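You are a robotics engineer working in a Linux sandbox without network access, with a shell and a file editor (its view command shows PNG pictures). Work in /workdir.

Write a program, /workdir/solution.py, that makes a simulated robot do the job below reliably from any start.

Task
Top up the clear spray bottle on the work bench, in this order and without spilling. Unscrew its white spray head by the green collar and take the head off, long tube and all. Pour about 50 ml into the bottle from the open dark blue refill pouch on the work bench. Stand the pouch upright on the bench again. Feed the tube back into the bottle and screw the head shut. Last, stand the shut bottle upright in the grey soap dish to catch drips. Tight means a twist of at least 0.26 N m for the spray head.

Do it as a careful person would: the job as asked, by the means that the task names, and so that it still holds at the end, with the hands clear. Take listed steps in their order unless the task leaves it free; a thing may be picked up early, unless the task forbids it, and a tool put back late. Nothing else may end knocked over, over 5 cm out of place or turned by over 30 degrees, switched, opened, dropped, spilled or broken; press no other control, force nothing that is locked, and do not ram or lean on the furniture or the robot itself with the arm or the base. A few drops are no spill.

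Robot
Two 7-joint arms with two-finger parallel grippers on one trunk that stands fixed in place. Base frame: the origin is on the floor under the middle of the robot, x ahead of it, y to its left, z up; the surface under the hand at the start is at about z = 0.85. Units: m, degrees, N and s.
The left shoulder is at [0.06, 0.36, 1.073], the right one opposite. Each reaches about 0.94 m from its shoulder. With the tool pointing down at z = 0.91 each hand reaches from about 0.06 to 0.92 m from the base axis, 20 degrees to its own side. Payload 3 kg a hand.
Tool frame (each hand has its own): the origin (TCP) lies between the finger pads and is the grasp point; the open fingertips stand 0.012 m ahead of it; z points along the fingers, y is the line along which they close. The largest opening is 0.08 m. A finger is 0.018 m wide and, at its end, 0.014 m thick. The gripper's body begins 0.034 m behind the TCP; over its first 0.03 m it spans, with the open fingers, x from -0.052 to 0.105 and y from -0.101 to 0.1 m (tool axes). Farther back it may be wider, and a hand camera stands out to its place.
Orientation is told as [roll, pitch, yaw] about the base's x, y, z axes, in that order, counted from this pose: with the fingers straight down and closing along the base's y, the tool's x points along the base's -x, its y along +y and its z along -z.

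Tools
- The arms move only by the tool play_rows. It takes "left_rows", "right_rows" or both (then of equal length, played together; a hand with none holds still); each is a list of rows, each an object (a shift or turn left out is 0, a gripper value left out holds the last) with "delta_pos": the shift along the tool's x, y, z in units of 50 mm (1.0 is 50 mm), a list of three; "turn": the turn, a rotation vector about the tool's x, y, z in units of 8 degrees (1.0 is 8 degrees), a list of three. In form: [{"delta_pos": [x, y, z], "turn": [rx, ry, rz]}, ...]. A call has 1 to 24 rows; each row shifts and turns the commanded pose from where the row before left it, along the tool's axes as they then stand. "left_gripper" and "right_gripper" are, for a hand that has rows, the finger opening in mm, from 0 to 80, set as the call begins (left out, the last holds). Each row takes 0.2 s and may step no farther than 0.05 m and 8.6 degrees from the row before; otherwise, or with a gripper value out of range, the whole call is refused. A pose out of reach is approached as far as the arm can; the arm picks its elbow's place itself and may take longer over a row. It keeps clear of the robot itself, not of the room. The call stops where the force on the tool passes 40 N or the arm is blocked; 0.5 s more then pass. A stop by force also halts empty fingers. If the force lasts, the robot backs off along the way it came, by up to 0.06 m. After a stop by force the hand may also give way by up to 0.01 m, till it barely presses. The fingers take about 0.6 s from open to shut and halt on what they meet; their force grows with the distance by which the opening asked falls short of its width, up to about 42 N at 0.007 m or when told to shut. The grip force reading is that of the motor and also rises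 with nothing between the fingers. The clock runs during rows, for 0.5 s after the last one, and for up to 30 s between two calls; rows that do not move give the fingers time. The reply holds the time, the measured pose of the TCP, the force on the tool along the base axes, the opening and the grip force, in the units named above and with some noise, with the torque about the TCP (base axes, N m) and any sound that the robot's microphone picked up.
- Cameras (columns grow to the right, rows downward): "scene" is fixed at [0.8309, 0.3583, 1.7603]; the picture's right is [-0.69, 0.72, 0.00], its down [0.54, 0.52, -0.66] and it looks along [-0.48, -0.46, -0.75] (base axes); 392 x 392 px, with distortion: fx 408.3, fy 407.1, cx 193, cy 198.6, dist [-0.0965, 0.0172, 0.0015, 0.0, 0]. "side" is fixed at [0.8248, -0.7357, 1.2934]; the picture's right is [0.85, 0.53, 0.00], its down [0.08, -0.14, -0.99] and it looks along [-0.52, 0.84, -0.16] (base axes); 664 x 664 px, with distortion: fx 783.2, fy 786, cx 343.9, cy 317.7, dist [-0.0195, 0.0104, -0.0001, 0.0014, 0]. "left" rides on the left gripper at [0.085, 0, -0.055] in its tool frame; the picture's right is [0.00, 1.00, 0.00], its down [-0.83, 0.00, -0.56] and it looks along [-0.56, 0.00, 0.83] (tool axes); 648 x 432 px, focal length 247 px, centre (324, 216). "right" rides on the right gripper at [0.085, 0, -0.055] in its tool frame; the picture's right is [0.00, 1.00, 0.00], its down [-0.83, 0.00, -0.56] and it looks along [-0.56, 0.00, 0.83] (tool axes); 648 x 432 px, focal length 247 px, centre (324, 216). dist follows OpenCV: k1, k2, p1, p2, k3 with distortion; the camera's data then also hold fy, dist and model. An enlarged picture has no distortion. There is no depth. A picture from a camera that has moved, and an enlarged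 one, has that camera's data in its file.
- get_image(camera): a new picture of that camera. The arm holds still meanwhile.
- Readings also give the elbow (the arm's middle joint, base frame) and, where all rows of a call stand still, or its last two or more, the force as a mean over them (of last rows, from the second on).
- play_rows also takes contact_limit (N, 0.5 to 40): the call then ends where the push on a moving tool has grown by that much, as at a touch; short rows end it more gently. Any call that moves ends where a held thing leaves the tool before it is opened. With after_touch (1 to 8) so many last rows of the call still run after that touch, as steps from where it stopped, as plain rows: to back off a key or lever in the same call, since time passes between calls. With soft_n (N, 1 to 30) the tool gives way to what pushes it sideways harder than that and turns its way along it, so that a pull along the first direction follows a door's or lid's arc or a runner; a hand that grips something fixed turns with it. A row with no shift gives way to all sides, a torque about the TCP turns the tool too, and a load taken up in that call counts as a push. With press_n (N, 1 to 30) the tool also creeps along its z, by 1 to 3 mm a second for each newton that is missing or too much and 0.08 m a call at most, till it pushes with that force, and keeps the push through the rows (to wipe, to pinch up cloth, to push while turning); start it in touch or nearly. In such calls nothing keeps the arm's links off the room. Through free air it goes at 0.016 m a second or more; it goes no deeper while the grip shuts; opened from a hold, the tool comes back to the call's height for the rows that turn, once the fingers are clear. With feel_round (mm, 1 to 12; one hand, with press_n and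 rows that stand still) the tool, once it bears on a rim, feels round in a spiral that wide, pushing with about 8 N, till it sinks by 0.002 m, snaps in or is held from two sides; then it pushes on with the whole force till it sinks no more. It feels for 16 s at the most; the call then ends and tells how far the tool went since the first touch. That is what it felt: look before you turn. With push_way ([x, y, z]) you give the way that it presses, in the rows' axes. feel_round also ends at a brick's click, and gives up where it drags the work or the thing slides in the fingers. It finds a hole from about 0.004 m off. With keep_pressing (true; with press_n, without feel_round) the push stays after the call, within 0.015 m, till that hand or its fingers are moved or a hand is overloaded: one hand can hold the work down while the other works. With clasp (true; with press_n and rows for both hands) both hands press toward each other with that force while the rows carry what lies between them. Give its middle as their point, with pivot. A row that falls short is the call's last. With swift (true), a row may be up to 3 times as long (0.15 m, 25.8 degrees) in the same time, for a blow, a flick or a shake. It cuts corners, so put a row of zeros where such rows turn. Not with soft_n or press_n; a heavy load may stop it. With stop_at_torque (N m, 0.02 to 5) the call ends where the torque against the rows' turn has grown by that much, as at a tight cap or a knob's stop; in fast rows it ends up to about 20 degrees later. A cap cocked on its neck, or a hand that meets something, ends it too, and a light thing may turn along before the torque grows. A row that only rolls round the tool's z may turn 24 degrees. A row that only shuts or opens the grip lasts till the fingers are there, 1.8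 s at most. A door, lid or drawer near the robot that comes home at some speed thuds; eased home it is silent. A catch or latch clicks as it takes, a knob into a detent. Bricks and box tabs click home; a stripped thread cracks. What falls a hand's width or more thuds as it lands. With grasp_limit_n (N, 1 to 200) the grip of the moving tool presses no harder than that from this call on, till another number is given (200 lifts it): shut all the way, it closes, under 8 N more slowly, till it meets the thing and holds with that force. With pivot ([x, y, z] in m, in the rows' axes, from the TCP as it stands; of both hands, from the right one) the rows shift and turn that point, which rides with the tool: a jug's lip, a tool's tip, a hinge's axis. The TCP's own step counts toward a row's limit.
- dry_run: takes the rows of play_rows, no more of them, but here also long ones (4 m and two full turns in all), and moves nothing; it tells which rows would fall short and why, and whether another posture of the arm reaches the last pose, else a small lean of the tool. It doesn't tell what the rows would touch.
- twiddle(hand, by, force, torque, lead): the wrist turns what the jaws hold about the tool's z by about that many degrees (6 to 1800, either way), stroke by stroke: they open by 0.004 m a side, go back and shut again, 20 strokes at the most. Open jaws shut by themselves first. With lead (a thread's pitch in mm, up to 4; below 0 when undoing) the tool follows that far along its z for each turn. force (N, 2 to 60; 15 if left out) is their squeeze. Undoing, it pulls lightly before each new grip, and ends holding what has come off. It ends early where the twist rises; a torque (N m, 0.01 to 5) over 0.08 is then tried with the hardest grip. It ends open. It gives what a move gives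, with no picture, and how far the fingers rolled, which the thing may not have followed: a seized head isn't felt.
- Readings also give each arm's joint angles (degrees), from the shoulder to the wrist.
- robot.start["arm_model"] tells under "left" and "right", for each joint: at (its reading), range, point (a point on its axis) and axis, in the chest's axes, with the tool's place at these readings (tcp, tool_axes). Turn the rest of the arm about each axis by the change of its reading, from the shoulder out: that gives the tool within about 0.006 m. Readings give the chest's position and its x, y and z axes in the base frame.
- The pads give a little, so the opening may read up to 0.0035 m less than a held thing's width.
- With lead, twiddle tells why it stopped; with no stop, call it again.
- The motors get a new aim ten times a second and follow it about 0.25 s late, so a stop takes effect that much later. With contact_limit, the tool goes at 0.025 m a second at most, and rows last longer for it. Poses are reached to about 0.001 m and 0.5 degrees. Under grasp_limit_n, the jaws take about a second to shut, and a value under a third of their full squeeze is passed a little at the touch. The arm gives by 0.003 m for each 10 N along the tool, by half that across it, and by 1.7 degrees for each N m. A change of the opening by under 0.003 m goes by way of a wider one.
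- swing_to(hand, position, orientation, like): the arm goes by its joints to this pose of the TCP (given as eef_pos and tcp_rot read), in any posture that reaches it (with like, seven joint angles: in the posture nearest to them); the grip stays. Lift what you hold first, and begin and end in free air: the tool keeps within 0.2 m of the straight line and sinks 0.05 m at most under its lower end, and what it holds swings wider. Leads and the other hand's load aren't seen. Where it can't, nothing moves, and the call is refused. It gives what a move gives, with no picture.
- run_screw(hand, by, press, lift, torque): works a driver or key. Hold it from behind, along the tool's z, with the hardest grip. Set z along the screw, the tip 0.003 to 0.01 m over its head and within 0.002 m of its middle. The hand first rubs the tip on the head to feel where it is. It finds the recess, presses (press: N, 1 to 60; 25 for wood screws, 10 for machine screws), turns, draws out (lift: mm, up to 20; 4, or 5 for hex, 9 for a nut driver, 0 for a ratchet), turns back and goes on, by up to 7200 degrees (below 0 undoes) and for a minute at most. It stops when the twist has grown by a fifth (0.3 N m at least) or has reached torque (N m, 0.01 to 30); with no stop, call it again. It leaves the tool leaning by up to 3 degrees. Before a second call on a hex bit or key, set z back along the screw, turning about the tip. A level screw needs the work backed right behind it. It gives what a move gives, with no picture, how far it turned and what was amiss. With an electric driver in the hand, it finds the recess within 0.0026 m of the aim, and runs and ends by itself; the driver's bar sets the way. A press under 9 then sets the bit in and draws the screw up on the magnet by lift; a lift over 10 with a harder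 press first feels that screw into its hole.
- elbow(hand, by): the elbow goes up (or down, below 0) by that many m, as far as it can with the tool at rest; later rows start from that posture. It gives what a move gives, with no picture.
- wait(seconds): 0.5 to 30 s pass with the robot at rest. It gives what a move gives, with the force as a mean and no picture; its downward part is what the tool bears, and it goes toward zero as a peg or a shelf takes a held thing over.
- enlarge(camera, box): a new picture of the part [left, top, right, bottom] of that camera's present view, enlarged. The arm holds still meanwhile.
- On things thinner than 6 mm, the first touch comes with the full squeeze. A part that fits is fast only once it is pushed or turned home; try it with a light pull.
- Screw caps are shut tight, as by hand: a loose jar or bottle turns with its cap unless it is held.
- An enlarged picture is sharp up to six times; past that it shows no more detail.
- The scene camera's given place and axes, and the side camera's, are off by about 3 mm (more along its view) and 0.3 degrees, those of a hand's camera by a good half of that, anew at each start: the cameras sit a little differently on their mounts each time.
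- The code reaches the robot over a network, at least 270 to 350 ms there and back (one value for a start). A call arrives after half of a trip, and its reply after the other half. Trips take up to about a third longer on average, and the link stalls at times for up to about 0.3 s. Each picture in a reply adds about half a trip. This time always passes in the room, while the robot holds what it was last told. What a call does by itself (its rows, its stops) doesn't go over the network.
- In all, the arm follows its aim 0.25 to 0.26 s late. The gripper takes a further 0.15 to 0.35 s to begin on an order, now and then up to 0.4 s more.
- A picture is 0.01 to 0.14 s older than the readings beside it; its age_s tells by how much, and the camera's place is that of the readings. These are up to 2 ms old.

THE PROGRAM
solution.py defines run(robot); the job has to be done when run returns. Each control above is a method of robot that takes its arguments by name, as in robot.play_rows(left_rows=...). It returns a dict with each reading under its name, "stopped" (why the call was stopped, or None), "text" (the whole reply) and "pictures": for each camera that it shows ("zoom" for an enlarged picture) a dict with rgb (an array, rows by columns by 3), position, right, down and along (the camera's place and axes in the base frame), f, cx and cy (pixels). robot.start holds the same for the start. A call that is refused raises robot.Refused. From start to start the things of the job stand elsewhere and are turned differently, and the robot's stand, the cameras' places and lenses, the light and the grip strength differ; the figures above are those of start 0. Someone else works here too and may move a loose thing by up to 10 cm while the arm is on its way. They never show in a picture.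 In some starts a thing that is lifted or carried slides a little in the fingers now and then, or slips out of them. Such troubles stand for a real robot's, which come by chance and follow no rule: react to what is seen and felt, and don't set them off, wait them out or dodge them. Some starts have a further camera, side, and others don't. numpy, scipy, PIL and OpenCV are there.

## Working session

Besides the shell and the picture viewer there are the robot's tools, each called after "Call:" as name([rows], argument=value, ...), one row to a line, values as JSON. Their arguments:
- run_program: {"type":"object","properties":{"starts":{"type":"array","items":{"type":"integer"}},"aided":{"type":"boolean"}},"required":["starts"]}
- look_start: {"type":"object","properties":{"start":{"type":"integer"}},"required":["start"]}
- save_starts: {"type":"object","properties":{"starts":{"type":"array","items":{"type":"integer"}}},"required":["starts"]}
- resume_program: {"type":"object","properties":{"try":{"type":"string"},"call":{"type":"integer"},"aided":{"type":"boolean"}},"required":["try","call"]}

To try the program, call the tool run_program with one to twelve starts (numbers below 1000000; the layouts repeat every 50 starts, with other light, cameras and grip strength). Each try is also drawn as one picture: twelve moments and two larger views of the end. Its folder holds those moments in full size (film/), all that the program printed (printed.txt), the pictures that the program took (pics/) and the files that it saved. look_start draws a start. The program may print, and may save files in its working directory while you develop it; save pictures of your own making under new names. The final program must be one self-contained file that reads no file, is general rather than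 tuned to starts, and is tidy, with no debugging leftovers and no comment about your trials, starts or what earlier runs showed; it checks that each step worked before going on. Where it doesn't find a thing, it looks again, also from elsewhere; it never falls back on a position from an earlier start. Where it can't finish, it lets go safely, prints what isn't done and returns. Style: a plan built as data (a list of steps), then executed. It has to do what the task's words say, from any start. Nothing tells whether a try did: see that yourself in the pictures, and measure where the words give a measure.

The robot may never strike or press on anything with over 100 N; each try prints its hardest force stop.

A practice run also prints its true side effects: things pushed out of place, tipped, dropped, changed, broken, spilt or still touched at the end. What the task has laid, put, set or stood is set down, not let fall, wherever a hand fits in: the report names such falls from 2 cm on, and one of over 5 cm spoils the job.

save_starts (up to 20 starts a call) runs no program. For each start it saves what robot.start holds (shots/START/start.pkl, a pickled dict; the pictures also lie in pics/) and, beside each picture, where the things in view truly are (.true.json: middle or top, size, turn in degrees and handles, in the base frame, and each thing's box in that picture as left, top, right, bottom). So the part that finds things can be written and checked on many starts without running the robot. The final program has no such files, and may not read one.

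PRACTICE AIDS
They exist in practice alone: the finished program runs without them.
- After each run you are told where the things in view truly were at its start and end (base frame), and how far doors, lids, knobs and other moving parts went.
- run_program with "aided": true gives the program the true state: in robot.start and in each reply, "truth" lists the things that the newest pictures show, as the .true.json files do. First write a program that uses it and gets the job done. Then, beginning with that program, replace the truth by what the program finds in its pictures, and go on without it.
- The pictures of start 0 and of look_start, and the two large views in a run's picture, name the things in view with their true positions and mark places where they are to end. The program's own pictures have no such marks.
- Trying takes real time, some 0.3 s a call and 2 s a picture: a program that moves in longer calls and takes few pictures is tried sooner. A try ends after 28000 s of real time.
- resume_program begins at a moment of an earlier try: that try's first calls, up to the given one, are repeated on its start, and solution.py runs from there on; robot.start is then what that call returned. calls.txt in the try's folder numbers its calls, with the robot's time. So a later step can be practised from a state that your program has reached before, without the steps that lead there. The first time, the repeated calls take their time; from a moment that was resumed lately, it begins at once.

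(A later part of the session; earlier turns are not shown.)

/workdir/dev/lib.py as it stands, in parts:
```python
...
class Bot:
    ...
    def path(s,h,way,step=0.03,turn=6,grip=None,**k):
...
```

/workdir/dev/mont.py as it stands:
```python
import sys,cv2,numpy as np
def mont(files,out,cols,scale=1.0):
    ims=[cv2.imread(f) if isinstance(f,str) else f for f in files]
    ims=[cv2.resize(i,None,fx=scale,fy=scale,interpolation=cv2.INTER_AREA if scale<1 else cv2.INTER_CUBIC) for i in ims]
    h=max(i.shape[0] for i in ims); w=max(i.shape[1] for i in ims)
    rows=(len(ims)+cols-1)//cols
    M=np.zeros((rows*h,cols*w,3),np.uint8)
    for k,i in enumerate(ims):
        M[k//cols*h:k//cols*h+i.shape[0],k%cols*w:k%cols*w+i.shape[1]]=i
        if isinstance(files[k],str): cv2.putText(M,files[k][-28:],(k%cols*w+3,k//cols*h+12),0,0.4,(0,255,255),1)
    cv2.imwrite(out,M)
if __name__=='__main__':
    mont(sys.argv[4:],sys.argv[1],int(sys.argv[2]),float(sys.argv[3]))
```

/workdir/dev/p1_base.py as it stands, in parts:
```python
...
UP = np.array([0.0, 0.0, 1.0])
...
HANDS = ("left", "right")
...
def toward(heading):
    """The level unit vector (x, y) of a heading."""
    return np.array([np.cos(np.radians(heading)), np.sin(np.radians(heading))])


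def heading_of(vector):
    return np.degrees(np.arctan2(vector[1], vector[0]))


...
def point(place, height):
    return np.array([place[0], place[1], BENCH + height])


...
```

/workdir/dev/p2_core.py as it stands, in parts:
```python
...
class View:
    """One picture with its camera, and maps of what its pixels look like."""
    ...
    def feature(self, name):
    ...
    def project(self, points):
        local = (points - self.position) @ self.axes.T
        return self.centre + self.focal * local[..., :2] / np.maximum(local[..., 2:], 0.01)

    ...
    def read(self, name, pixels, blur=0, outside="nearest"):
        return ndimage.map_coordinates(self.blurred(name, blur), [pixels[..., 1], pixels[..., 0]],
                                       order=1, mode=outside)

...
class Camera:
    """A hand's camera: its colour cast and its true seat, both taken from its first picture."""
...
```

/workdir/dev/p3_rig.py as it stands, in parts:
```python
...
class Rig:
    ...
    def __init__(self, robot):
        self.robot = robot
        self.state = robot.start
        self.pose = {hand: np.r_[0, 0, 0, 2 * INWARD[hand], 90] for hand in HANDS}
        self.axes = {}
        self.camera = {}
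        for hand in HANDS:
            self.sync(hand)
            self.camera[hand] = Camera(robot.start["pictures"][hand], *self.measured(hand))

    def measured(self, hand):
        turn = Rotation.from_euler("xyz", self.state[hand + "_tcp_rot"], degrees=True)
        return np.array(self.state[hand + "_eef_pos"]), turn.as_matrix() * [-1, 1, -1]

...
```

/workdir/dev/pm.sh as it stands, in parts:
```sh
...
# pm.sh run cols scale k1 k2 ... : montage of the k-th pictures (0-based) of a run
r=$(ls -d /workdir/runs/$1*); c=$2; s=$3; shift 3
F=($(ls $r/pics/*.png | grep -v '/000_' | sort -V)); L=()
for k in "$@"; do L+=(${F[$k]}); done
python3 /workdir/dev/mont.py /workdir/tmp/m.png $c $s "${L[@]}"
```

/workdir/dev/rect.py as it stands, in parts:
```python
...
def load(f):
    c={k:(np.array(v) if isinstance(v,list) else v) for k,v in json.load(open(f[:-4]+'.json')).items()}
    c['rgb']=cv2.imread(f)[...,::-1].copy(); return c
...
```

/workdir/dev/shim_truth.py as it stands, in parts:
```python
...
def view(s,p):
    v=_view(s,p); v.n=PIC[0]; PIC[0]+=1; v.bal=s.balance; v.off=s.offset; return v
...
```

Call:
run_program(starts=[16,5,18,37], aided=true)

```text
start 16: the program ran to its end; ended at 526 s after 272 calls; force stops 0; side effects: spray bench is still touched; picture: runs/015_start16/film.png
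truly, at the start (base frame, m): spray bottle middle [0.626, -0.05, 0.969], turned -90.0 degrees; open refill pouch middle [0.578, -0.176, 0.975], turned 163.0 degrees; bench top top [0.835, -0.17, 0.85], turned -90.0 degrees; soap dish middle [0.669, 0.145, 0.862], turned -8.0 degrees; spray nozzle middle [0.626, -0.098, 1.12], turned to 90.0 degrees (shut 0.0, open 90.0); spray head middle [0.626, -0.05, 0.999], turned -90.0 degrees; trigger middle [0.626, -0.083, 1.088], turned to -0.0 degrees (shut 0.0, open 19.0)
truly, at the end (base frame, m): spray bottle middle [0.581, 0.045, 0.969], turned -91.0 degrees; open refill pouch middle [0.574, -0.4, 0.975], turned 80.0 degrees; bench top top [0.835, -0.17, 0.85], turned -90.0 degrees; soap dish middle [0.669, 0.145, 0.862], turned -8.0 degrees; spray head middle [0.581, 0.044, 1.003], turned -122.0 degrees; trigger middle [0.564, 0.016, 1.092], turned to -0.0 degrees (shut 0.0, open 19.0); spray nozzle middle [0.556, 0.004, 1.123], turned to 90.0 degrees (shut 0.0, open 90.0); scouring sponge middle [0.81, 0.2, 0.865]; middle bench drawer middle [0.671, -0.17, 0.712], slid to 0.0 (shut 0.0, open 0.34); funnel middle [0.946, 0.12, 0.912], turned -90.0 degrees; vial cap middle [0.966, -0.1, 0.904], turned -90.0 degrees; oil vial middle [0.966, -0.1, 0.879], turned -90.0 degrees; left bench drawer middle [0.671, 0.357, 0.712], slid to 0.0 (shut 0.0, open 0.34)
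truly, parts that move: spray nozzle turns from 0 (shut) to 90 (open) degrees: 90 at the start, 90 to 90 on the way, 90 at the end; trigger turns from 0 (shut) to 19 (open) degrees: -0 at the start, -0 to -0 on the way, -0 at the end; utility room light switch turns from -7 (shut) to 7 (open) degrees: 7 at the start, 7 to 7 on the way, 7 at the end; bathroom light switch turns from -7 (shut) to 7 (open) degrees: 7 at the start, 7 to 7 on the way, 7 at the end; middle bench drawer slides from 0 (shut) to 340 (open) mm: 0 at the start, 0 to 0 on the way, 0 at the end; left bench drawer slides from 0 (shut) to 340 (open) mm: 0 at the start, 0 to 0 on the way, 0 at the end; right bench drawer slides from 0 (shut) to 340 (open) mm: 0 at the start, 0 to 0 on the way, 0 at the end
= survey 0 0 = make_room 6 6 W [0.59 0.04]
= ready_pouch 25 41 W [0.59 0.04]
= ready_bottle 38 71 = unscrew 40 75 = take_head_off 106 218 = pour 117 247 weight -1.4246666666666667 level 63.873333333333335
80.0 -0.1; 82.0 0.0; 84.0 1.5; 86.0 7.6; 87.5 17.2; 88.4 25.1; 89.6 39.5; 89.9 43.6; 90.8 54.1; by weight 54.16241930003402 by level 52.21333333333334
= stand_pouch 238 433 = feed_tube 245 457 = seat_collar 253 482 seat 0 0 -0.0012999999999998846
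= screw_shut 259 493 T 0.04 -8; Stopped: the collar is not free from this side. Not done: screw the spray head shut; stand the bottle in the soap dish; take the hands away

start 5: the program ran to its end; ended at 53 s after 29 calls; force stops 0; side effects: none; picture: runs/015_start5/film.png
truly, at the start (base frame, m): spray bottle middle [0.366, 0.15, 0.969], turned -90.0 degrees; open refill pouch middle [0.493, 0.053, 0.975], turned 178.0 degrees; bench top top [0.585, 0.03, 0.85], turned -90.0 degrees; soap dish middle [0.564, 0.212, 0.862], turned -82.0 degrees; spray nozzle middle [0.366, 0.102, 1.12], turned to 90.0 degrees (shut 0.0, open 90.0); spray head middle [0.366, 0.15, 0.999], turned -90.0 degrees; trigger middle [0.366, 0.117, 1.088], turned to -0.0 degrees (shut 0.0, open 19.0)
truly, at the end (base frame, m): spray bottle middle [0.664, -0.028, 0.969], turned -88.0 degrees; open refill pouch middle [0.706, 0.093, 0.975], turned 111.0 degrees; bench top top [0.585, 0.03, 0.85], turned -90.0 degrees; soap dish middle [0.564, 0.212, 0.862], turned -82.0 degrees; spray head middle [0.664, -0.029, 0.999], turned -88.0 degrees; spray nozzle middle [0.666, -0.076, 1.12], turned to 90.0 degrees (shut 0.0, open 90.0); trigger middle [0.665, -0.062, 1.088], turned to -0.0 degrees (shut 0.0, open 19.0); junior shampoo bottle middle [0.87, 0.22, 1.439], turned -80.0 degrees; vial cap middle [0.742, 0.114, 0.904], turned -70.0 degrees; oil vial middle [0.742, 0.114, 0.879], turned -70.0 degrees; measuring jug middle [0.577, -0.22, 0.922], turned -120.0 degrees
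truly, parts that move: spray nozzle turns from 0 (shut) to 90 (open) degrees: 90 at the start, 90 to 90 on the way, 90 at the end; trigger turns from 0 (shut) to 19 (open) degrees: -0 at the start, -0 to -0 on the way, -0 at the end; middle bench drawer slides from 0 (shut) to 340 (open) mm: 0 at the start, 0 to 0 on the way, 0 at the end
= survey 0 0 = make_room 6 6 W [ 0.66 -0.04]
= ready_pouch 26 47 W [0.46 0.05]
Stopped: the right hand cannot reach its goal. Not done: stand the pouch ready; bring the bottle between the hands; unscrew the spray head; take the spray head off; pour from the pouch into the bottle; stand the pouch on the bench again; feed the tube into the bottle; seat the collar on the neck; screw the spray head shut; stand the bottle in the soap dish; take the hands away

start 18: the program ran to its end; ended at 569 s after 300 calls; force stops 0; side effects: spray bench is still touched; picture: runs/015_start18/film.png
truly, at the start (base frame, m): spray bottle middle [0.43, 0.061, 0.969], turned -90.0 degrees; open refill pouch middle [0.364, -0.114, 0.975], turned 14.0 degrees; bench top top [0.585, -0.02, 0.85], turned -90.0 degrees; soap dish middle [0.844, 0.099, 0.862], turned 176.0 degrees; spray head middle [0.43, 0.06, 0.999], turned -90.0 degrees; spray nozzle middle [0.43, 0.013, 1.12], turned to 90.0 degrees (shut 0.0, open 90.0); trigger middle [0.43, 0.027, 1.088], turned to -0.0 degrees (shut 0.0, open 19.0); lid middle [0.87, -0.19, 1.39], turned -80.0 degrees; clay mask jar middle [0.87, -0.19, 1.367], turned -80.0 degrees; mouthwash bottle middle [0.87, -0.06, 1.448], turned -89.0 degrees; junior shampoo bottle middle [0.87, 0.17, 1.439], turned -80.0 degrees
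truly, at the end (base frame, m): spray bottle middle [0.46, 0.053, 0.97], turned -92.0 degrees; open refill pouch middle [0.409, -0.389, 0.975], turned 80.0 degrees; bench top top [0.585, -0.02, 0.85], turned -90.0 degrees; soap dish middle [0.844, 0.099, 0.862], turned 176.0 degrees; spray head middle [0.46, 0.052, 1.003], turned -118.0 degrees; trigger middle [0.444, 0.022, 1.092], turned to -0.0 degrees (shut 0.0, open 19.0); spray nozzle middle [0.437, 0.009, 1.123], turned to 90.0 degrees (shut 0.0, open 90.0); vial cap middle [0.77, 0.011, 0.904], turned -90.0 degrees; oil vial middle [0.77, 0.011, 0.879], turned -90.0 degrees; scouring sponge middle [0.56, 0.35, 0.865]; funnel middle [0.75, 0.231, 0.912], turned -90.0 degrees; measuring jug middle [0.64, -0.31, 0.922], turned -120.0 degrees; plastic tumbler middle [0.82, -0.169, 0.896], turned -90.0 degrees
truly, parts that move: spray nozzle turns from 0 (shut) to 90 (open) degrees: 90 at the start, 90 to 90 on the way, 90 at the end; trigger turns from 0 (shut) to 19 (open) degrees: -0 at the start, -0 to -0 on the way, -0 at the end; shower gel bottle flip lid turns from 0 (shut) to 150 (open) degrees: -0 at the start, -0 to -0 on the way, -0 at the end; middle bench drawer slides from 0 (shut) to 340 (open) mm: 0 at the start, 0 to 0 on the way, 0 at the end
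= survey 0 0 = make_room 6 6 W [0.46 0.07]
= ready_pouch 25 41 W [0.46 0.05]
= ready_bottle 39 75 = unscrew 56 100 = take_head_off 122 243 = pour 133 272 weight -1.3739999999999999 level 56.613333333333344
80.0 2.5; 81.9 2.4; 83.9 2.9; 85.9 7.7; 87.5 16.1; 88.7 29.5; 89.1 36.4; 90.4 47.1; 89.7 45.7; 90.8 53.2; by weight 45.59972816853548 by level 52.8
= stand_pouch 259 464 = feed_tube 266 488 = seat_collar 274 513 seat 0 0 0.01580000000000001
seat 0.0016 0 0.01580000000000001
seat 0.0016 60 0.015899999999999997
seat 0.0016 120 0.0003999999999999282
= screw_shut 286 537 T 0.04 -5; Stopped: the collar is not free from this side. Not done: screw the spray head shut; stand the bottle in the soap dish; take the hands away

start 37: the program ran to its end; ended at 10 s after 7 calls; force stops 0; side effects: none; picture: runs/015_start37/film.png
truly, at the start (base frame, m): spray bottle middle [0.36, 0.1, 0.969], turned -90.0 degrees; open refill pouch middle [0.531, 0.011, 0.975], turned 41.0 degrees; bench top top [0.585, -0.02, 0.85], turned -90.0 degrees; soap dish middle [0.437, 0.359, 0.862], turned -36.0 degrees; spray nozzle middle [0.36, 0.052, 1.12], turned to 90.0 degrees (shut 0.0, open 90.0); spray head middle [0.36, 0.099, 0.999], turned -90.0 degrees; trigger middle [0.36, 0.066, 1.088], turned to -0.0 degrees (shut 0.0, open 19.0); soda crystals tub middle [0.87, 0.33, 1.405], turned -89.0 degrees; lid middle [0.87, 0.33, 1.466], turned -89.0 degrees; junior shampoo bottle middle [0.87, 0.17, 1.439], turned -80.0 degrees
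truly, at the end (base frame, m): spray bottle middle [0.36, 0.1, 0.969], turned -90.0 degrees; open refill pouch middle [0.531, 0.011, 0.975], turned 41.0 degrees; bench top top [0.585, -0.02, 0.85], turned -90.0 degrees; soap dish middle [0.437, 0.359, 0.862], turned -36.0 degrees; spray nozzle middle [0.36, 0.052, 1.12], turned to 90.0 degrees (shut 0.0, open 90.0); spray head middle [0.36, 0.099, 0.999], turned -90.0 degrees; trigger middle [0.36, 0.066, 1.088], turned to -0.0 degrees (shut 0.0, open 19.0); shower gel bottle middle [0.87, 0.06, 1.43], turned -98.0 degrees; mouthwash bottle middle [0.87, -0.06, 1.448], turned -89.0 degrees; junior shampoo bottle middle [0.87, 0.17, 1.439], turned -80.0 degrees; vial cap middle [0.7, 0.05, 0.904], turned -90.0 degrees; shower gel bottle flip lid middle [0.87, 0.06, 1.522], turned to -0.0 degrees (shut 0.0, open 150.0); oil vial middle [0.7, 0.05, 0.879], turned -90.0 degrees
truly, parts that move: spray nozzle turns from 0 (shut) to 90 (open) degrees: 90 at the start, 90 to 90 on the way, 90 at the end; trigger turns from 0 (shut) to 19 (open) degrees: -0 at the start, -0 to -0 on the way, -0 at the end; shower gel bottle flip lid turns from 0 (shut) to 150 (open) degrees: -0 at the start, -0 to -0 on the way, -0 at the end
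= survey 0 0 = make_room 6 7 = ready_pouch 6 7 W [0.46 0.05]
Stopped: the right hand cannot reach its goal. Not done: stand the pouch ready; bring the bottle between the hands; unscrew the spray head; take the spray head off; pour from the pouch into the bottle; stand the pouch on the bench again; feed the tube into the bottle; seat the collar on the neck; screw the spray head shut; stand the bottle in the soap dish; take the hands away
```

```bash
cd /workdir; for d in runs/015*; do echo $d $(stat -c %y $d/solution.py | cut -c12-19) $(stat -c %y $d/printed.txt | cut -c12-19) $(stat -c %y $d/film | cut -c12-19); done; tail -n 1 runs/015_start37/events.txt | cut -c1-700; echo; awk '{print $1,$2, substr($0,index($0,"|"))}' runs/015_start5/events.txt | sed 's/ head[^p]*//' | awk '{k=$0; sub(/^[^|]*/,"",k); if(k!=p)print; p=k}'; tail -n 3 runs/015_start5/events.txt | sed 's/|.*//'; echo; tail -n 13 runs/015_start18/events.txt | sed 's/pouch.*//'
```

```text
runs/015_start16 14:57:37 15:12:03 15:12:47
runs/015_start18 14:57:38 15:13:29 15:14:11
runs/015_start37 14:57:39 14:57:49 14:57:54
runs/015_start5 14:57:39 14:58:32 14:58:40
7 10.1 {} R [0.5183, 0.0098, 1.2821] F[0.8, 0.1, -0.2] T[0.04, -0.01, 0.02] w0.0801 g0.0 q[33, 41, 19, 23, -12, 136, 5]   | ottle[0.36, 0.1, 0.969] y-90.0 t0  head[0.36, 0.099, 0.999] y-90.0 t0 pouch[0.531, 0.011, 0.975] y41.0 t0  dish[0.437, 0.359, 0.862] y-36.0 t0

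1 2.6 | ottle[0.366, 0.15, 0.969] y-90.0 t0 pouch[0.493, 0.053, 0.975] y178.0 t0  dish[0.564, 0.212, 0.862] y-82.0 t0
== make == make room between the bottle and the pouch
7 10.5 | ottle[0.366, 0.15, 0.969] y-90.0 t0 pouch[0.493, 0.053, 0.975] y178.0 t0  dish[0.564, 0.212, 0.862] y-82.0 t0
20 27.6 | ottle[0.367, 0.151, 0.998] y-90.0 t0 pouch[0.493, 0.053, 0.975] y178.0 t0  dish[0.564, 0.212, 0.862] y-82.0 t0
21 32.3 | ottle[0.341, -0.21, 0.997] y-90.0 t0 pouch[0.493, 0.053, 0.975] y178.0 t0  dish[0.564, 0.212, 0.862] y-82.0 t0
22 36.9 | ottle[0.662, -0.041, 0.999] y-90.0 t1 pouch[0.724, 0.104, 0.977] y102.0 t12  dish[0.564, 0.212, 0.862] y-82.0 t0
23 38.4 | ottle[0.661, -0.041, 0.999] y-90.0 t0 pouch[0.724, 0.104, 0.977] y102.0 t12  dish[0.564, 0.212, 0.862] y-82.0 t0
24 40.1 | ottle[0.664, -0.037, 0.971] y-88.0 t4 pouch[0.725, 0.104, 0.977] y102.0 t13  dish[0.564, 0.212, 0.862] y-82.0 t0
25 42.1 | ottle[0.664, -0.028, 0.969] y-88.0 t0 pouch[0.742, 0.116, 0.977] y119.0 t19  dish[0.564, 0.212, 0.862] y-82.0 t0
26 47.0 | ottle[0.664, -0.028, 0.969] y-88.0 t0 pouch[0.706, 0.093, 0.975] y111.0 t0  dish[0.564, 0.212, 0.862] y-82.0 t0
== stand == stand the pouch ready
27 50.5 | ottle[0.664, -0.028, 0.969] y-88.0 t0 pouch[0.706, 0.093, 0.975] y111.0 t0  dish[0.564, 0.212, 0.862] y-82.0 t0
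== stand the pouch ready
27 50.5 {} R [0.4925, 0.0524, 1.2687] F[0.0, 0.5, -1.0] T[-0.01, 0.01, 0.0] w0.08 g0.0 q[36, 24, 4, 55, 12, 116, 46]   
29 52.8 {} R [0.5457, 0.0615, 1.2673] F[0.0, -0.1, -0.1] T[0.01, 0.03, 0.01] w0.08 g0.1 q[33, 42, 4, 25, 16, 123, 62]   

285 532.9 {} L [0.4592, 0.0508, 1.1036] F[-0.4, 0.1, 0.1] T[-0.03, 0.01, -0.03] w0.0319 g37.7 q[24, -20, 8, 155, 149, 51, 24]   | ottle[0.46, 0.05, 0.969] y-90.0 t0  head[0.46, 0.051, 1.028] y-7.0 t0 
286 536.9 {'contact_limit': 2.5} L [0.4595, 0.0511, 1.0794] F[-1.1, 0.4, 1.1] T[0.01, -0.01, -0.01] w0.0319 g37.8 q[23, -17, 8, 156, 150, 54, 21] STOP stopped in row 16 (left hand): the force on the tool changed by as much as was asked; the commanded pose now lies on the row's line, as far along as the tool got  | ottle[0.459, 0.052, 0.969] y-90.0 t1  head[0.46, 0.052, 1.004] y-7.0 t1 
== screw the spray head shut
287 539.3 {} R [0.4598, -0.0302, 1.0793] F[0.1, 0.1, -0.6] T[-0.02, -0.01, 0.0] w0.0801 g0.0 q[-21, -5, 40, 145, 107, 81, 38]   | ottle[0.459, 0.052, 0.969] y-90.0 t1  head[0.459, 0.051, 1.004] y-7.0 t1 
288 541.1 {'right_gripper': 80} R [0.4601, -0.0292, 0.9597] F[0.9, -1.5, 0.7] T[0.0, 0.01, -0.02] w0.0801 g0.0 q[-18, 18, 37, 142, 102, 74, 21]   | ottle[0.459, 0.052, 0.969] y-90.0 t1  head[0.459, 0.051, 1.004] y-7.0 t1 
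289 543.6 {} R [0.46, 0.0322, 0.9601] F[-0.3, 0.4, -0.2] T[-0.03, 0.0, 0.01] w0.0801 g0.1 q[-14, 22, 42, 137, 108, 67, 19]   | ottle[0.459, 0.052, 0.969] y-90.0 t1  head[0.459, 0.051, 1.004] y-7.0 t1 
290 545.7 {'right_gripper': 0, 'grasp_limit_n': 35} R [0.46, 0.032, 0.9599] F[-1.4, -0.9, 0.1] T[0.01, 0.04, 0.01] w0.0495 g37.7 q[-14, 22, 42, 137, 108, 67, 19]   | ottle[0.46, 0.052, 0.969] y-90.0 t1  head[0.46, 0.051, 1.004] y-7.0 t0 
291 548.5 {} R [0.4502, 0.0338, 0.96] F[-2.5, -1.0, 0.8] T[0.01, 0.04, 0.87] w0.0495 g37.5 q[-12, 15, 48, 147, 151, 65, 1]   | ottle[0.46, 0.053, 0.97] y-115.0 t1  head[0.46, 0.052, 1.004] y-29.0 t1 
292 555.9 {'stop_at_torque': 0.18} L [0.4596, 0.0509, 1.0792] F[-4.7, 1.1, -1.9] T[0.16, 0.58, 0.03] w0.0322 g37.8 q[15, 19, -2, 114, 68, 113, 43] R [0.4621, 0.0304, 0.961] F[3.7, -0.2, 0.5] T[-0.02, 0.0, -0.11] w0.0495 g37.8 q[-13, 24, 40, 134, 102, 68, 22]   | ottle[0.46, 0.051, 0.97] y-83.0 t0  head[0.46, 0.051, 1.004] y-108.0 t0 
295 560.8 {'left_gripper': 46, 'grasp_limit_n': 200} L [0.4592, 0.0517, 1.0787] F[0.1, 0.2, 0.1] T[-0.01, -0.01, 0.02] w0.0461 g0.1 q[15, 19, -2, 114, 68, 113, 43]   | ottle[0.459, 0.053, 0.97] y-82.0 t0  head[0.458, 0.052, 1.003] y-108.0 t0 
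296 562.8 {} L [0.5176, 0.1072, 1.0793] F[-0.5, 0.6, 0.1] T[0.04, 0.0, -0.03] w0.0461 g0.1 q[10, 26, -4, 102, 64, 120, 43]   | ottle[0.459, 0.053, 0.97] y-82.0 t0  head[0.459, 0.052, 1.003] y-108.0 t0 
297 564.6 {} R [0.4585, 0.0317, 0.9603] F[0.0, -0.1, 0.5] T[0.02, 0.0, -0.01] w0.0495 g37.8 q[-14, 20, 42, 139, 116, 66, 16]   | ottle[0.46, 0.053, 0.969] y-92.0 t1  head[0.459, 0.052, 1.003] y-118.0 t1 
298 568.0 {} L [0.4146, 0.1163, 1.0786] F[0.0, -0.3, 1.3] T[-0.05, 0.02, 0.05] w0.0461 g0.0 q[18, -32, 7, 169, 142, 56, 28]   | ottle[0.46, 0.053, 0.97] y-92.0 t1  head[0.459, 0.052, 1.003] y-118.0 t1 
```

```bash
cd /workdir; for s in 16 18; do sed -n '/== seat/,/== screw/p' runs/015_start$s/events.txt | grep contact | sed 's/F\[.*|//; s/pouch.*//'; done
cat > dev/data.py <<'EOF'
import sys,glob,json,pickle,time,os
sys.path.insert(0,'/workdir/dev')
from mont import mont
exec(''.join(open(f'/workdir/dev/{p}.py').read() for p in('p1_base','p2_core','p2_find')))
np.set_printoptions(suppress=True,precision=1,linewidth=180)
def loadpic(f):
    c={k:(np.array(v) if isinstance(v,list) else v) for k,v in json.load(open(f[:-4]+'.json')).items()}
    c['rgb']=cv2.imread(f)[...,::-1].copy(); return c
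def files(run): return sorted([f for f in glob.glob(run+'/pics/*.png') if '/000_' not in f],key=lambda f:int(os.path.basename(f).split('_')[0]))
def cases(name,pat='*'):
    for run in sorted(glob.glob('/workdir/runs/'+pat)):
        if not os.path.exists(run+'/log.pkl'): continue
        F=files(run)
        for l in pickle.load(open(run+'/log.pkl','rb')):
            if l['name']==name and max(l['pics'])<len(F):
                yield os.path.basename(run).replace('_start','/')+':'+str(l['pics'][0]),[View(loadpic(F[k]),*c) for k,c in zip(l['pics'],l['cams'])],l['args'],l['truth'],l
def starts(rng=range(40)):
    for s in rng:
        d=pickle.load(open(f'/workdir/shots/{s}/start.pkl','rb')); T={}
        for f in glob.glob(f'/workdir/shots/{s}/pics/*.true.json'):
            for t in json.load(open(f))['things']: T[t['name']]=t
        V=[Camera(d['pictures'][h],np.array(d[h+'_eef_pos']),Rotation.from_euler('xyz',d[h+'_tcp_rot'],degrees=True).as_matrix()*[-1,1,-1]).view(d['pictures'][h]) for h in HANDS]
        yield f's{s}',V,(),T,None
def xyy(T,n): return np.r_[T[n]['centre'][:2],T[n]['yaw']]
def bgr(v): return np.uint8(np.clip(v.rgb[...,::-1]*115,0,255)).copy()
def draw(v,shapes,im=None,col=(0,0,255),hull=True):
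    im=bgr(v) if im is None else im
    for s in shapes:
        p=np.int32(v.project(s)*16); cv2.polylines(im,[cv2.convexHull(p) if hull else p],hull,col,1,cv2.LINE_AA,4)
    return im
def crop(v,im,P,half,size=300):
    u=v.project(P); r=half*v.focal/((P-v.position)@v.axes[2]); k=size/2/r
    return cv2.warpAffine(im,np.array([[k,0,size/2-k*u[0]],[0,k,size/2-k*u[1]]]),(size,size),flags=cv2.INTER_CUBIC)
def label(im,t): cv2.putText(im,t,(3,12),0,0.4,(0,255,255),1); return im
EOF
python3 - <<'EOF'
exec(open('dev/data.py').read())
out=[]
def show(v):
    out.append(bgr(v)); out.append(np.uint8(np.dstack([v.feature('blue'),v.feature('green'),0.6*v.feature('dark')])*255))
for n,V,a,T,l in starts([18,23,33]): show(V[0])
for n,V,a,T,l in cases('pouch','015_start1[68]'):
    if len(out)<16: show(V[-1])
mont(out,'tmp/m.png',4,0.6)
EOF
```

```text
259 493.4 {'contact_limit': 2.5} L [0.582, 0.0397, 1.0777]  ottle[0.582, 0.04, 0.969] y-91.0 t0  head[0.582, 0.04, 1.004] y-12.0 t0 
280 522.6 {'contact_limit': 2.5} L [0.46, 0.0496, 1.0948]  ottle[0.46, 0.05, 0.969] y-90.0 t0  head[0.46, 0.05, 1.019] y-7.0 t1 
282 526.8 {'contact_limit': 2.5} L [0.4607, 0.049, 1.0948]  ottle[0.46, 0.05, 0.969] y-90.0 t0  head[0.461, 0.049, 1.019] y-7.0 t1 
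284 531.0 {'contact_limit': 2.5} L [0.4611, 0.0516, 1.0949]  ottle[0.46, 0.05, 0.969] y-90.0 t0  head[0.461, 0.051, 1.019] y-7.0 t0 
286 536.9 {'contact_limit': 2.5} L [0.4595, 0.0511, 1.0794]  ottle[0.459, 0.052, 0.969] y-90.0 t1  head[0.46, 0.052, 1.004] y-7.0 t1 
```

View /workdir/tmp/m.png

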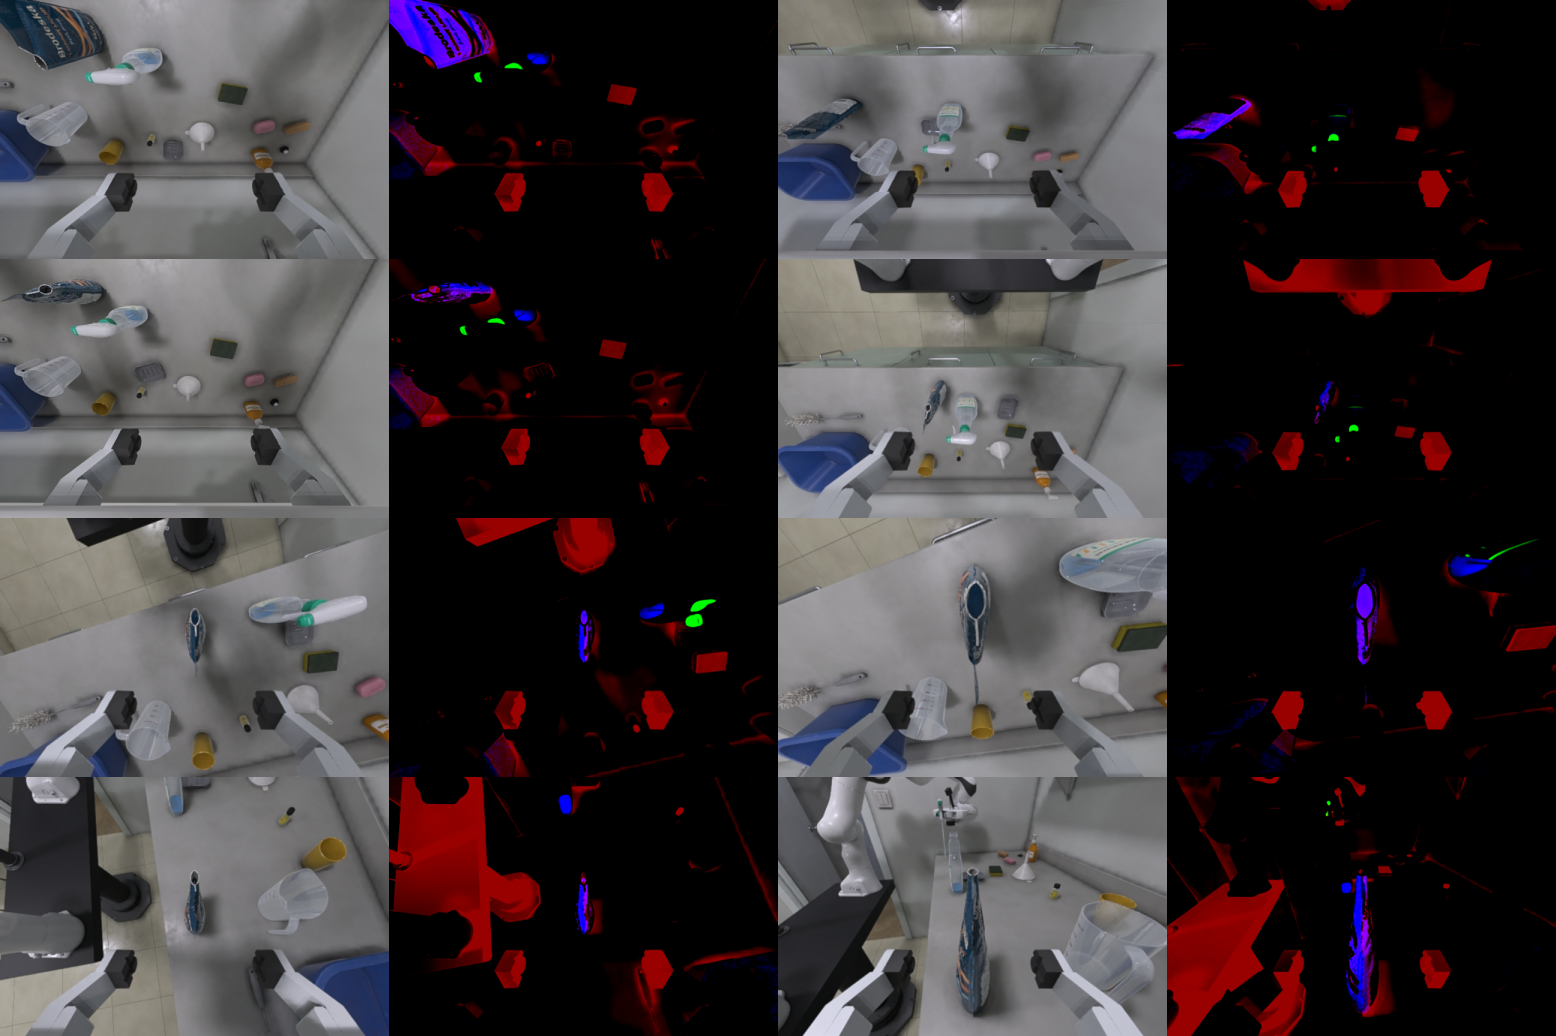

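```bash
cd /workdir; python3 - <<'EOF'
exec(open('dev/data.py').read())
def rect(v,o,u,ur,vr,res):
    U,V=np.meshgrid(np.arange(*ur,res),np.arange(vr[1],vr[0],-res))
    px=np.float32(v.project(o+U[...,None]*np.r_[u,0]+V[...,None]*UP)); im=cv2.remap(bgr(v),px[...,0],px[...,1],cv2.INTER_CUBIC); ov=im.copy()
    g=0.01 if res<0.0003 else 0.02
    for x in np.arange(np.ceil(ur[0]/g),ur[1]/g)*g: cv2.line(ov,(round((x-ur[0])/res),0),(round((x-ur[0])/res),999),(0,255,255)); cv2.putText(im,'%d'%round(x*1000),(round((x-ur[0])/res)-8,10),0,0.35,(0,0,255))
    for y in np.arange(np.ceil(vr[0]/g),vr[1]/g)*g: cv2.line(ov,(0,round((vr[1]-y)/res)),(999,round((vr[1]-y)/res)),(0,255,255)); cv2.putText(im,'%d'%round(y*1000),(0,round((vr[1]-y)/res)),0,0.35,(0,0,255))
    return cv2.addWeighted(im,0.8,ov,0.2,0)
out=[]
for n,V,a,T,l in cases('neck'):
    if n.endswith(tuple(':%d'%k for k in range(10,30))):
      for v in V:
        b=xyy(T,'spray bottle'); out.append(rect(v,point(b,0),toward(heading_of(b[:2]-v.position[:2])-90),(-0.035,0.035),(0.17,0.26),0.0002))
mont(out,'tmp/m.png',3)
out=[]
for n,V,a,T,l in starts([0,18,28,20,37,13,27,38]):
    p=xyy(T,'open refill pouch')
    v=max(V,key=lambda v:abs((v.position[:2]-p[:2])@toward(p[2]+90))); out.append(rect(v,point(p,0),toward(p[2]),(-0.09,0.09),(-0.05,0.27),0.0008))
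mont(out,'tmp/m2.png',4)
EOF
```

```text
(no output)
```

View /workdir/tmp/m.png

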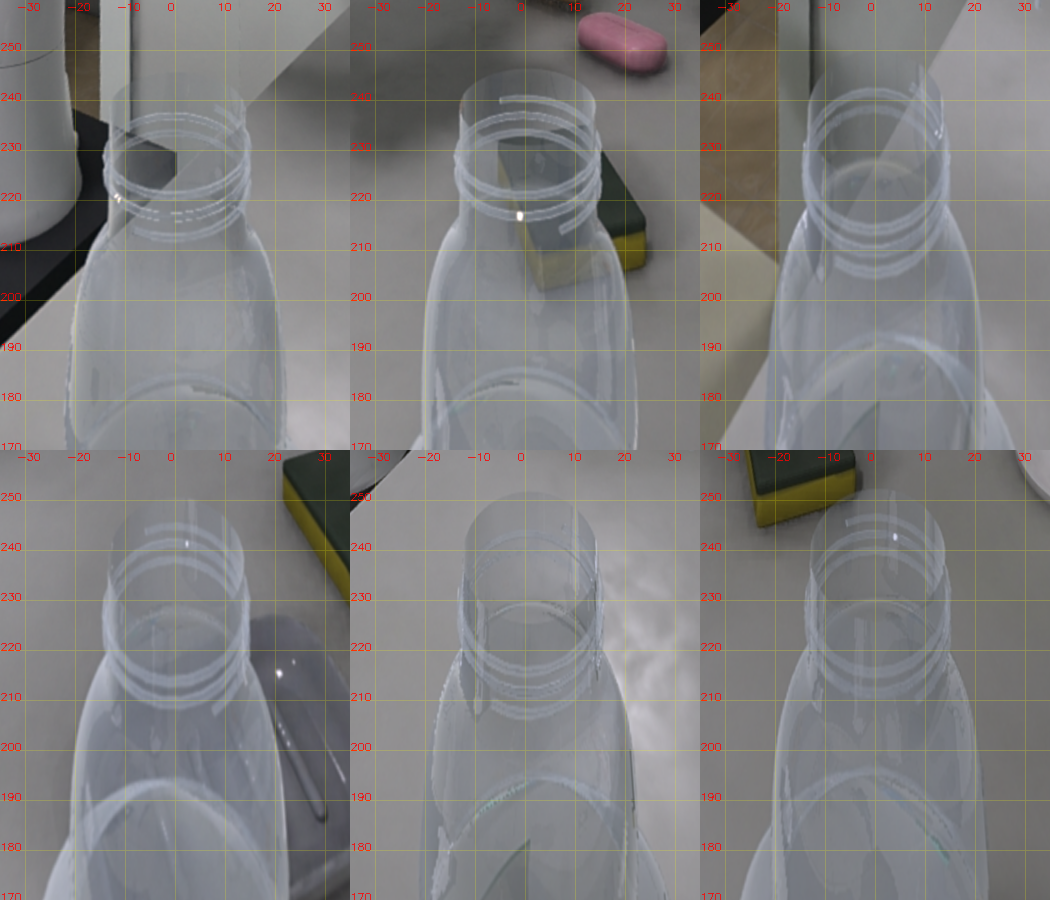

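View /workdir/tmp/m2.png

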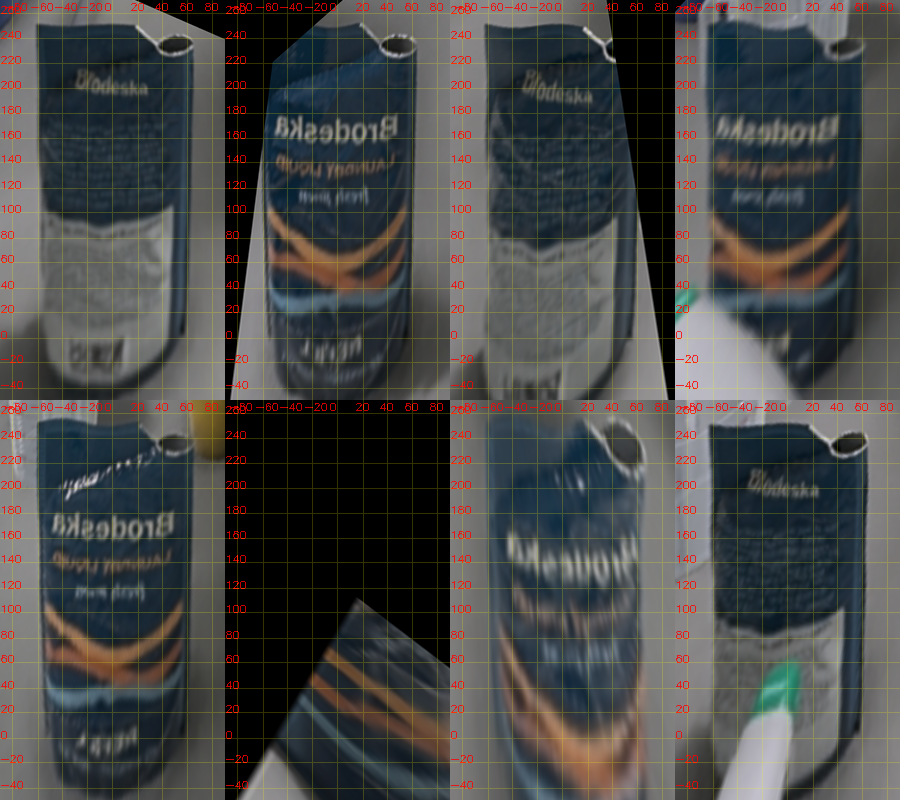

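```bash
cd /workdir; python3 - <<'EOF'
exec(open('dev/data.py').read())
out=[]
for n,V,a,T,l in list(cases('tip'))+list(cases('held','015_start18')):
    for v in V:
        t=cv2.GaussianBlur(v.rgb[...,2]-v.rgb[...,0],(0,0),1); t-=np.median(t)
        out+= [label(bgr(v)[:,160:490].copy(),n),cv2.cvtColor(np.uint8(np.clip(80+t*700,0,255)),cv2.COLOR_GRAY2BGR)[:,160:490]]
mont(out,'tmp/m.png',4,0.9)
EOF
```

```text
(no output)
```

View /workdir/tmp/m.png

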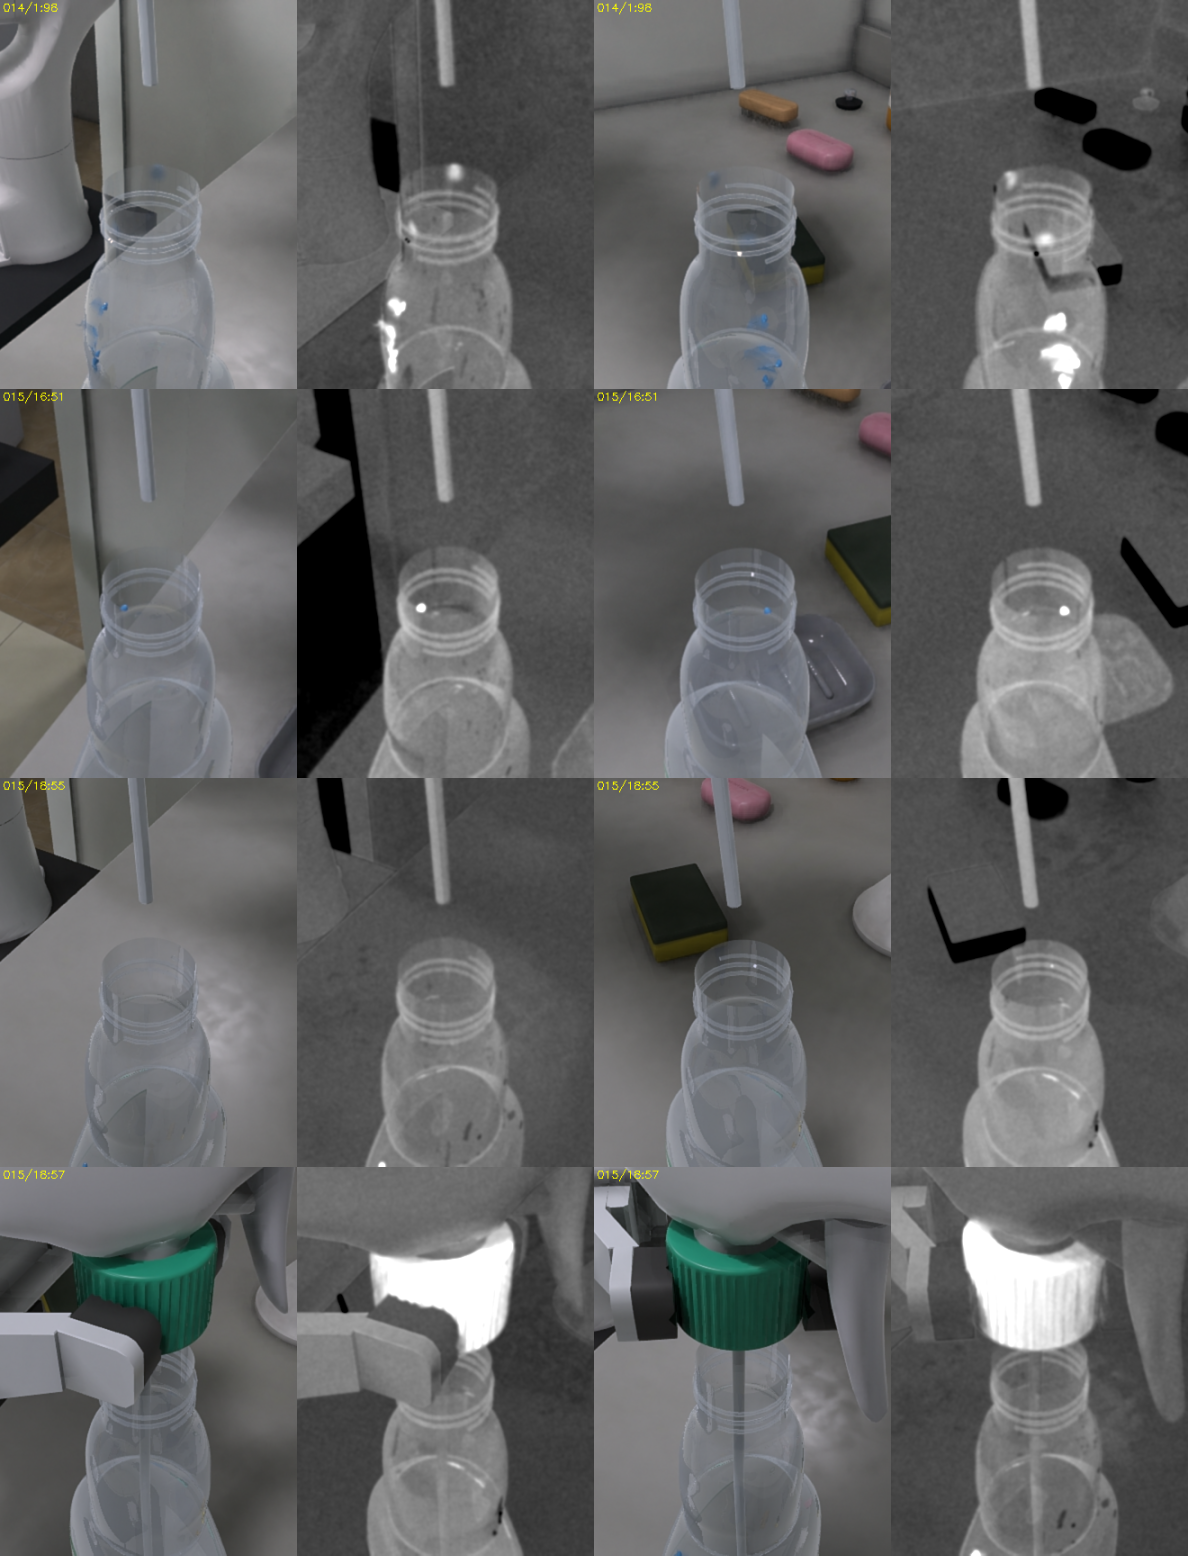

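```bash
cd /workdir; python3 - <<'EOF'
exec(open('dev/data.py').read())
out=[]
def show(v):
    t=cv2.GaussianBlur(v.rgb[...,2]-v.rgb[...,0],(0,0),1)
    L=cv2.GaussianBlur(np.log(v.rgb+0.1),(0,0),0.8); g=np.hypot(cv2.Sobel(L,-1,1,0),cv2.Sobel(L,-1,0,1)).max(2)/8
    out.extend([bgr(v)[:330],cv2.cvtColor(np.uint8(np.clip(80+t*1000,0,255)),cv2.COLOR_GRAY2BGR)[:330],cv2.cvtColor(np.uint8(np.clip(g*5000,0,255)),cv2.COLOR_GRAY2BGR)[:330]])
for k,(n,V,a,T,l) in enumerate(cases('dish')): show(V[k%4])
for n,V,a,T,l in starts([23]): show(V[0])
mont(out,'tmp/m.png',3,0.8)
EOF
```

```text
(no output)
```

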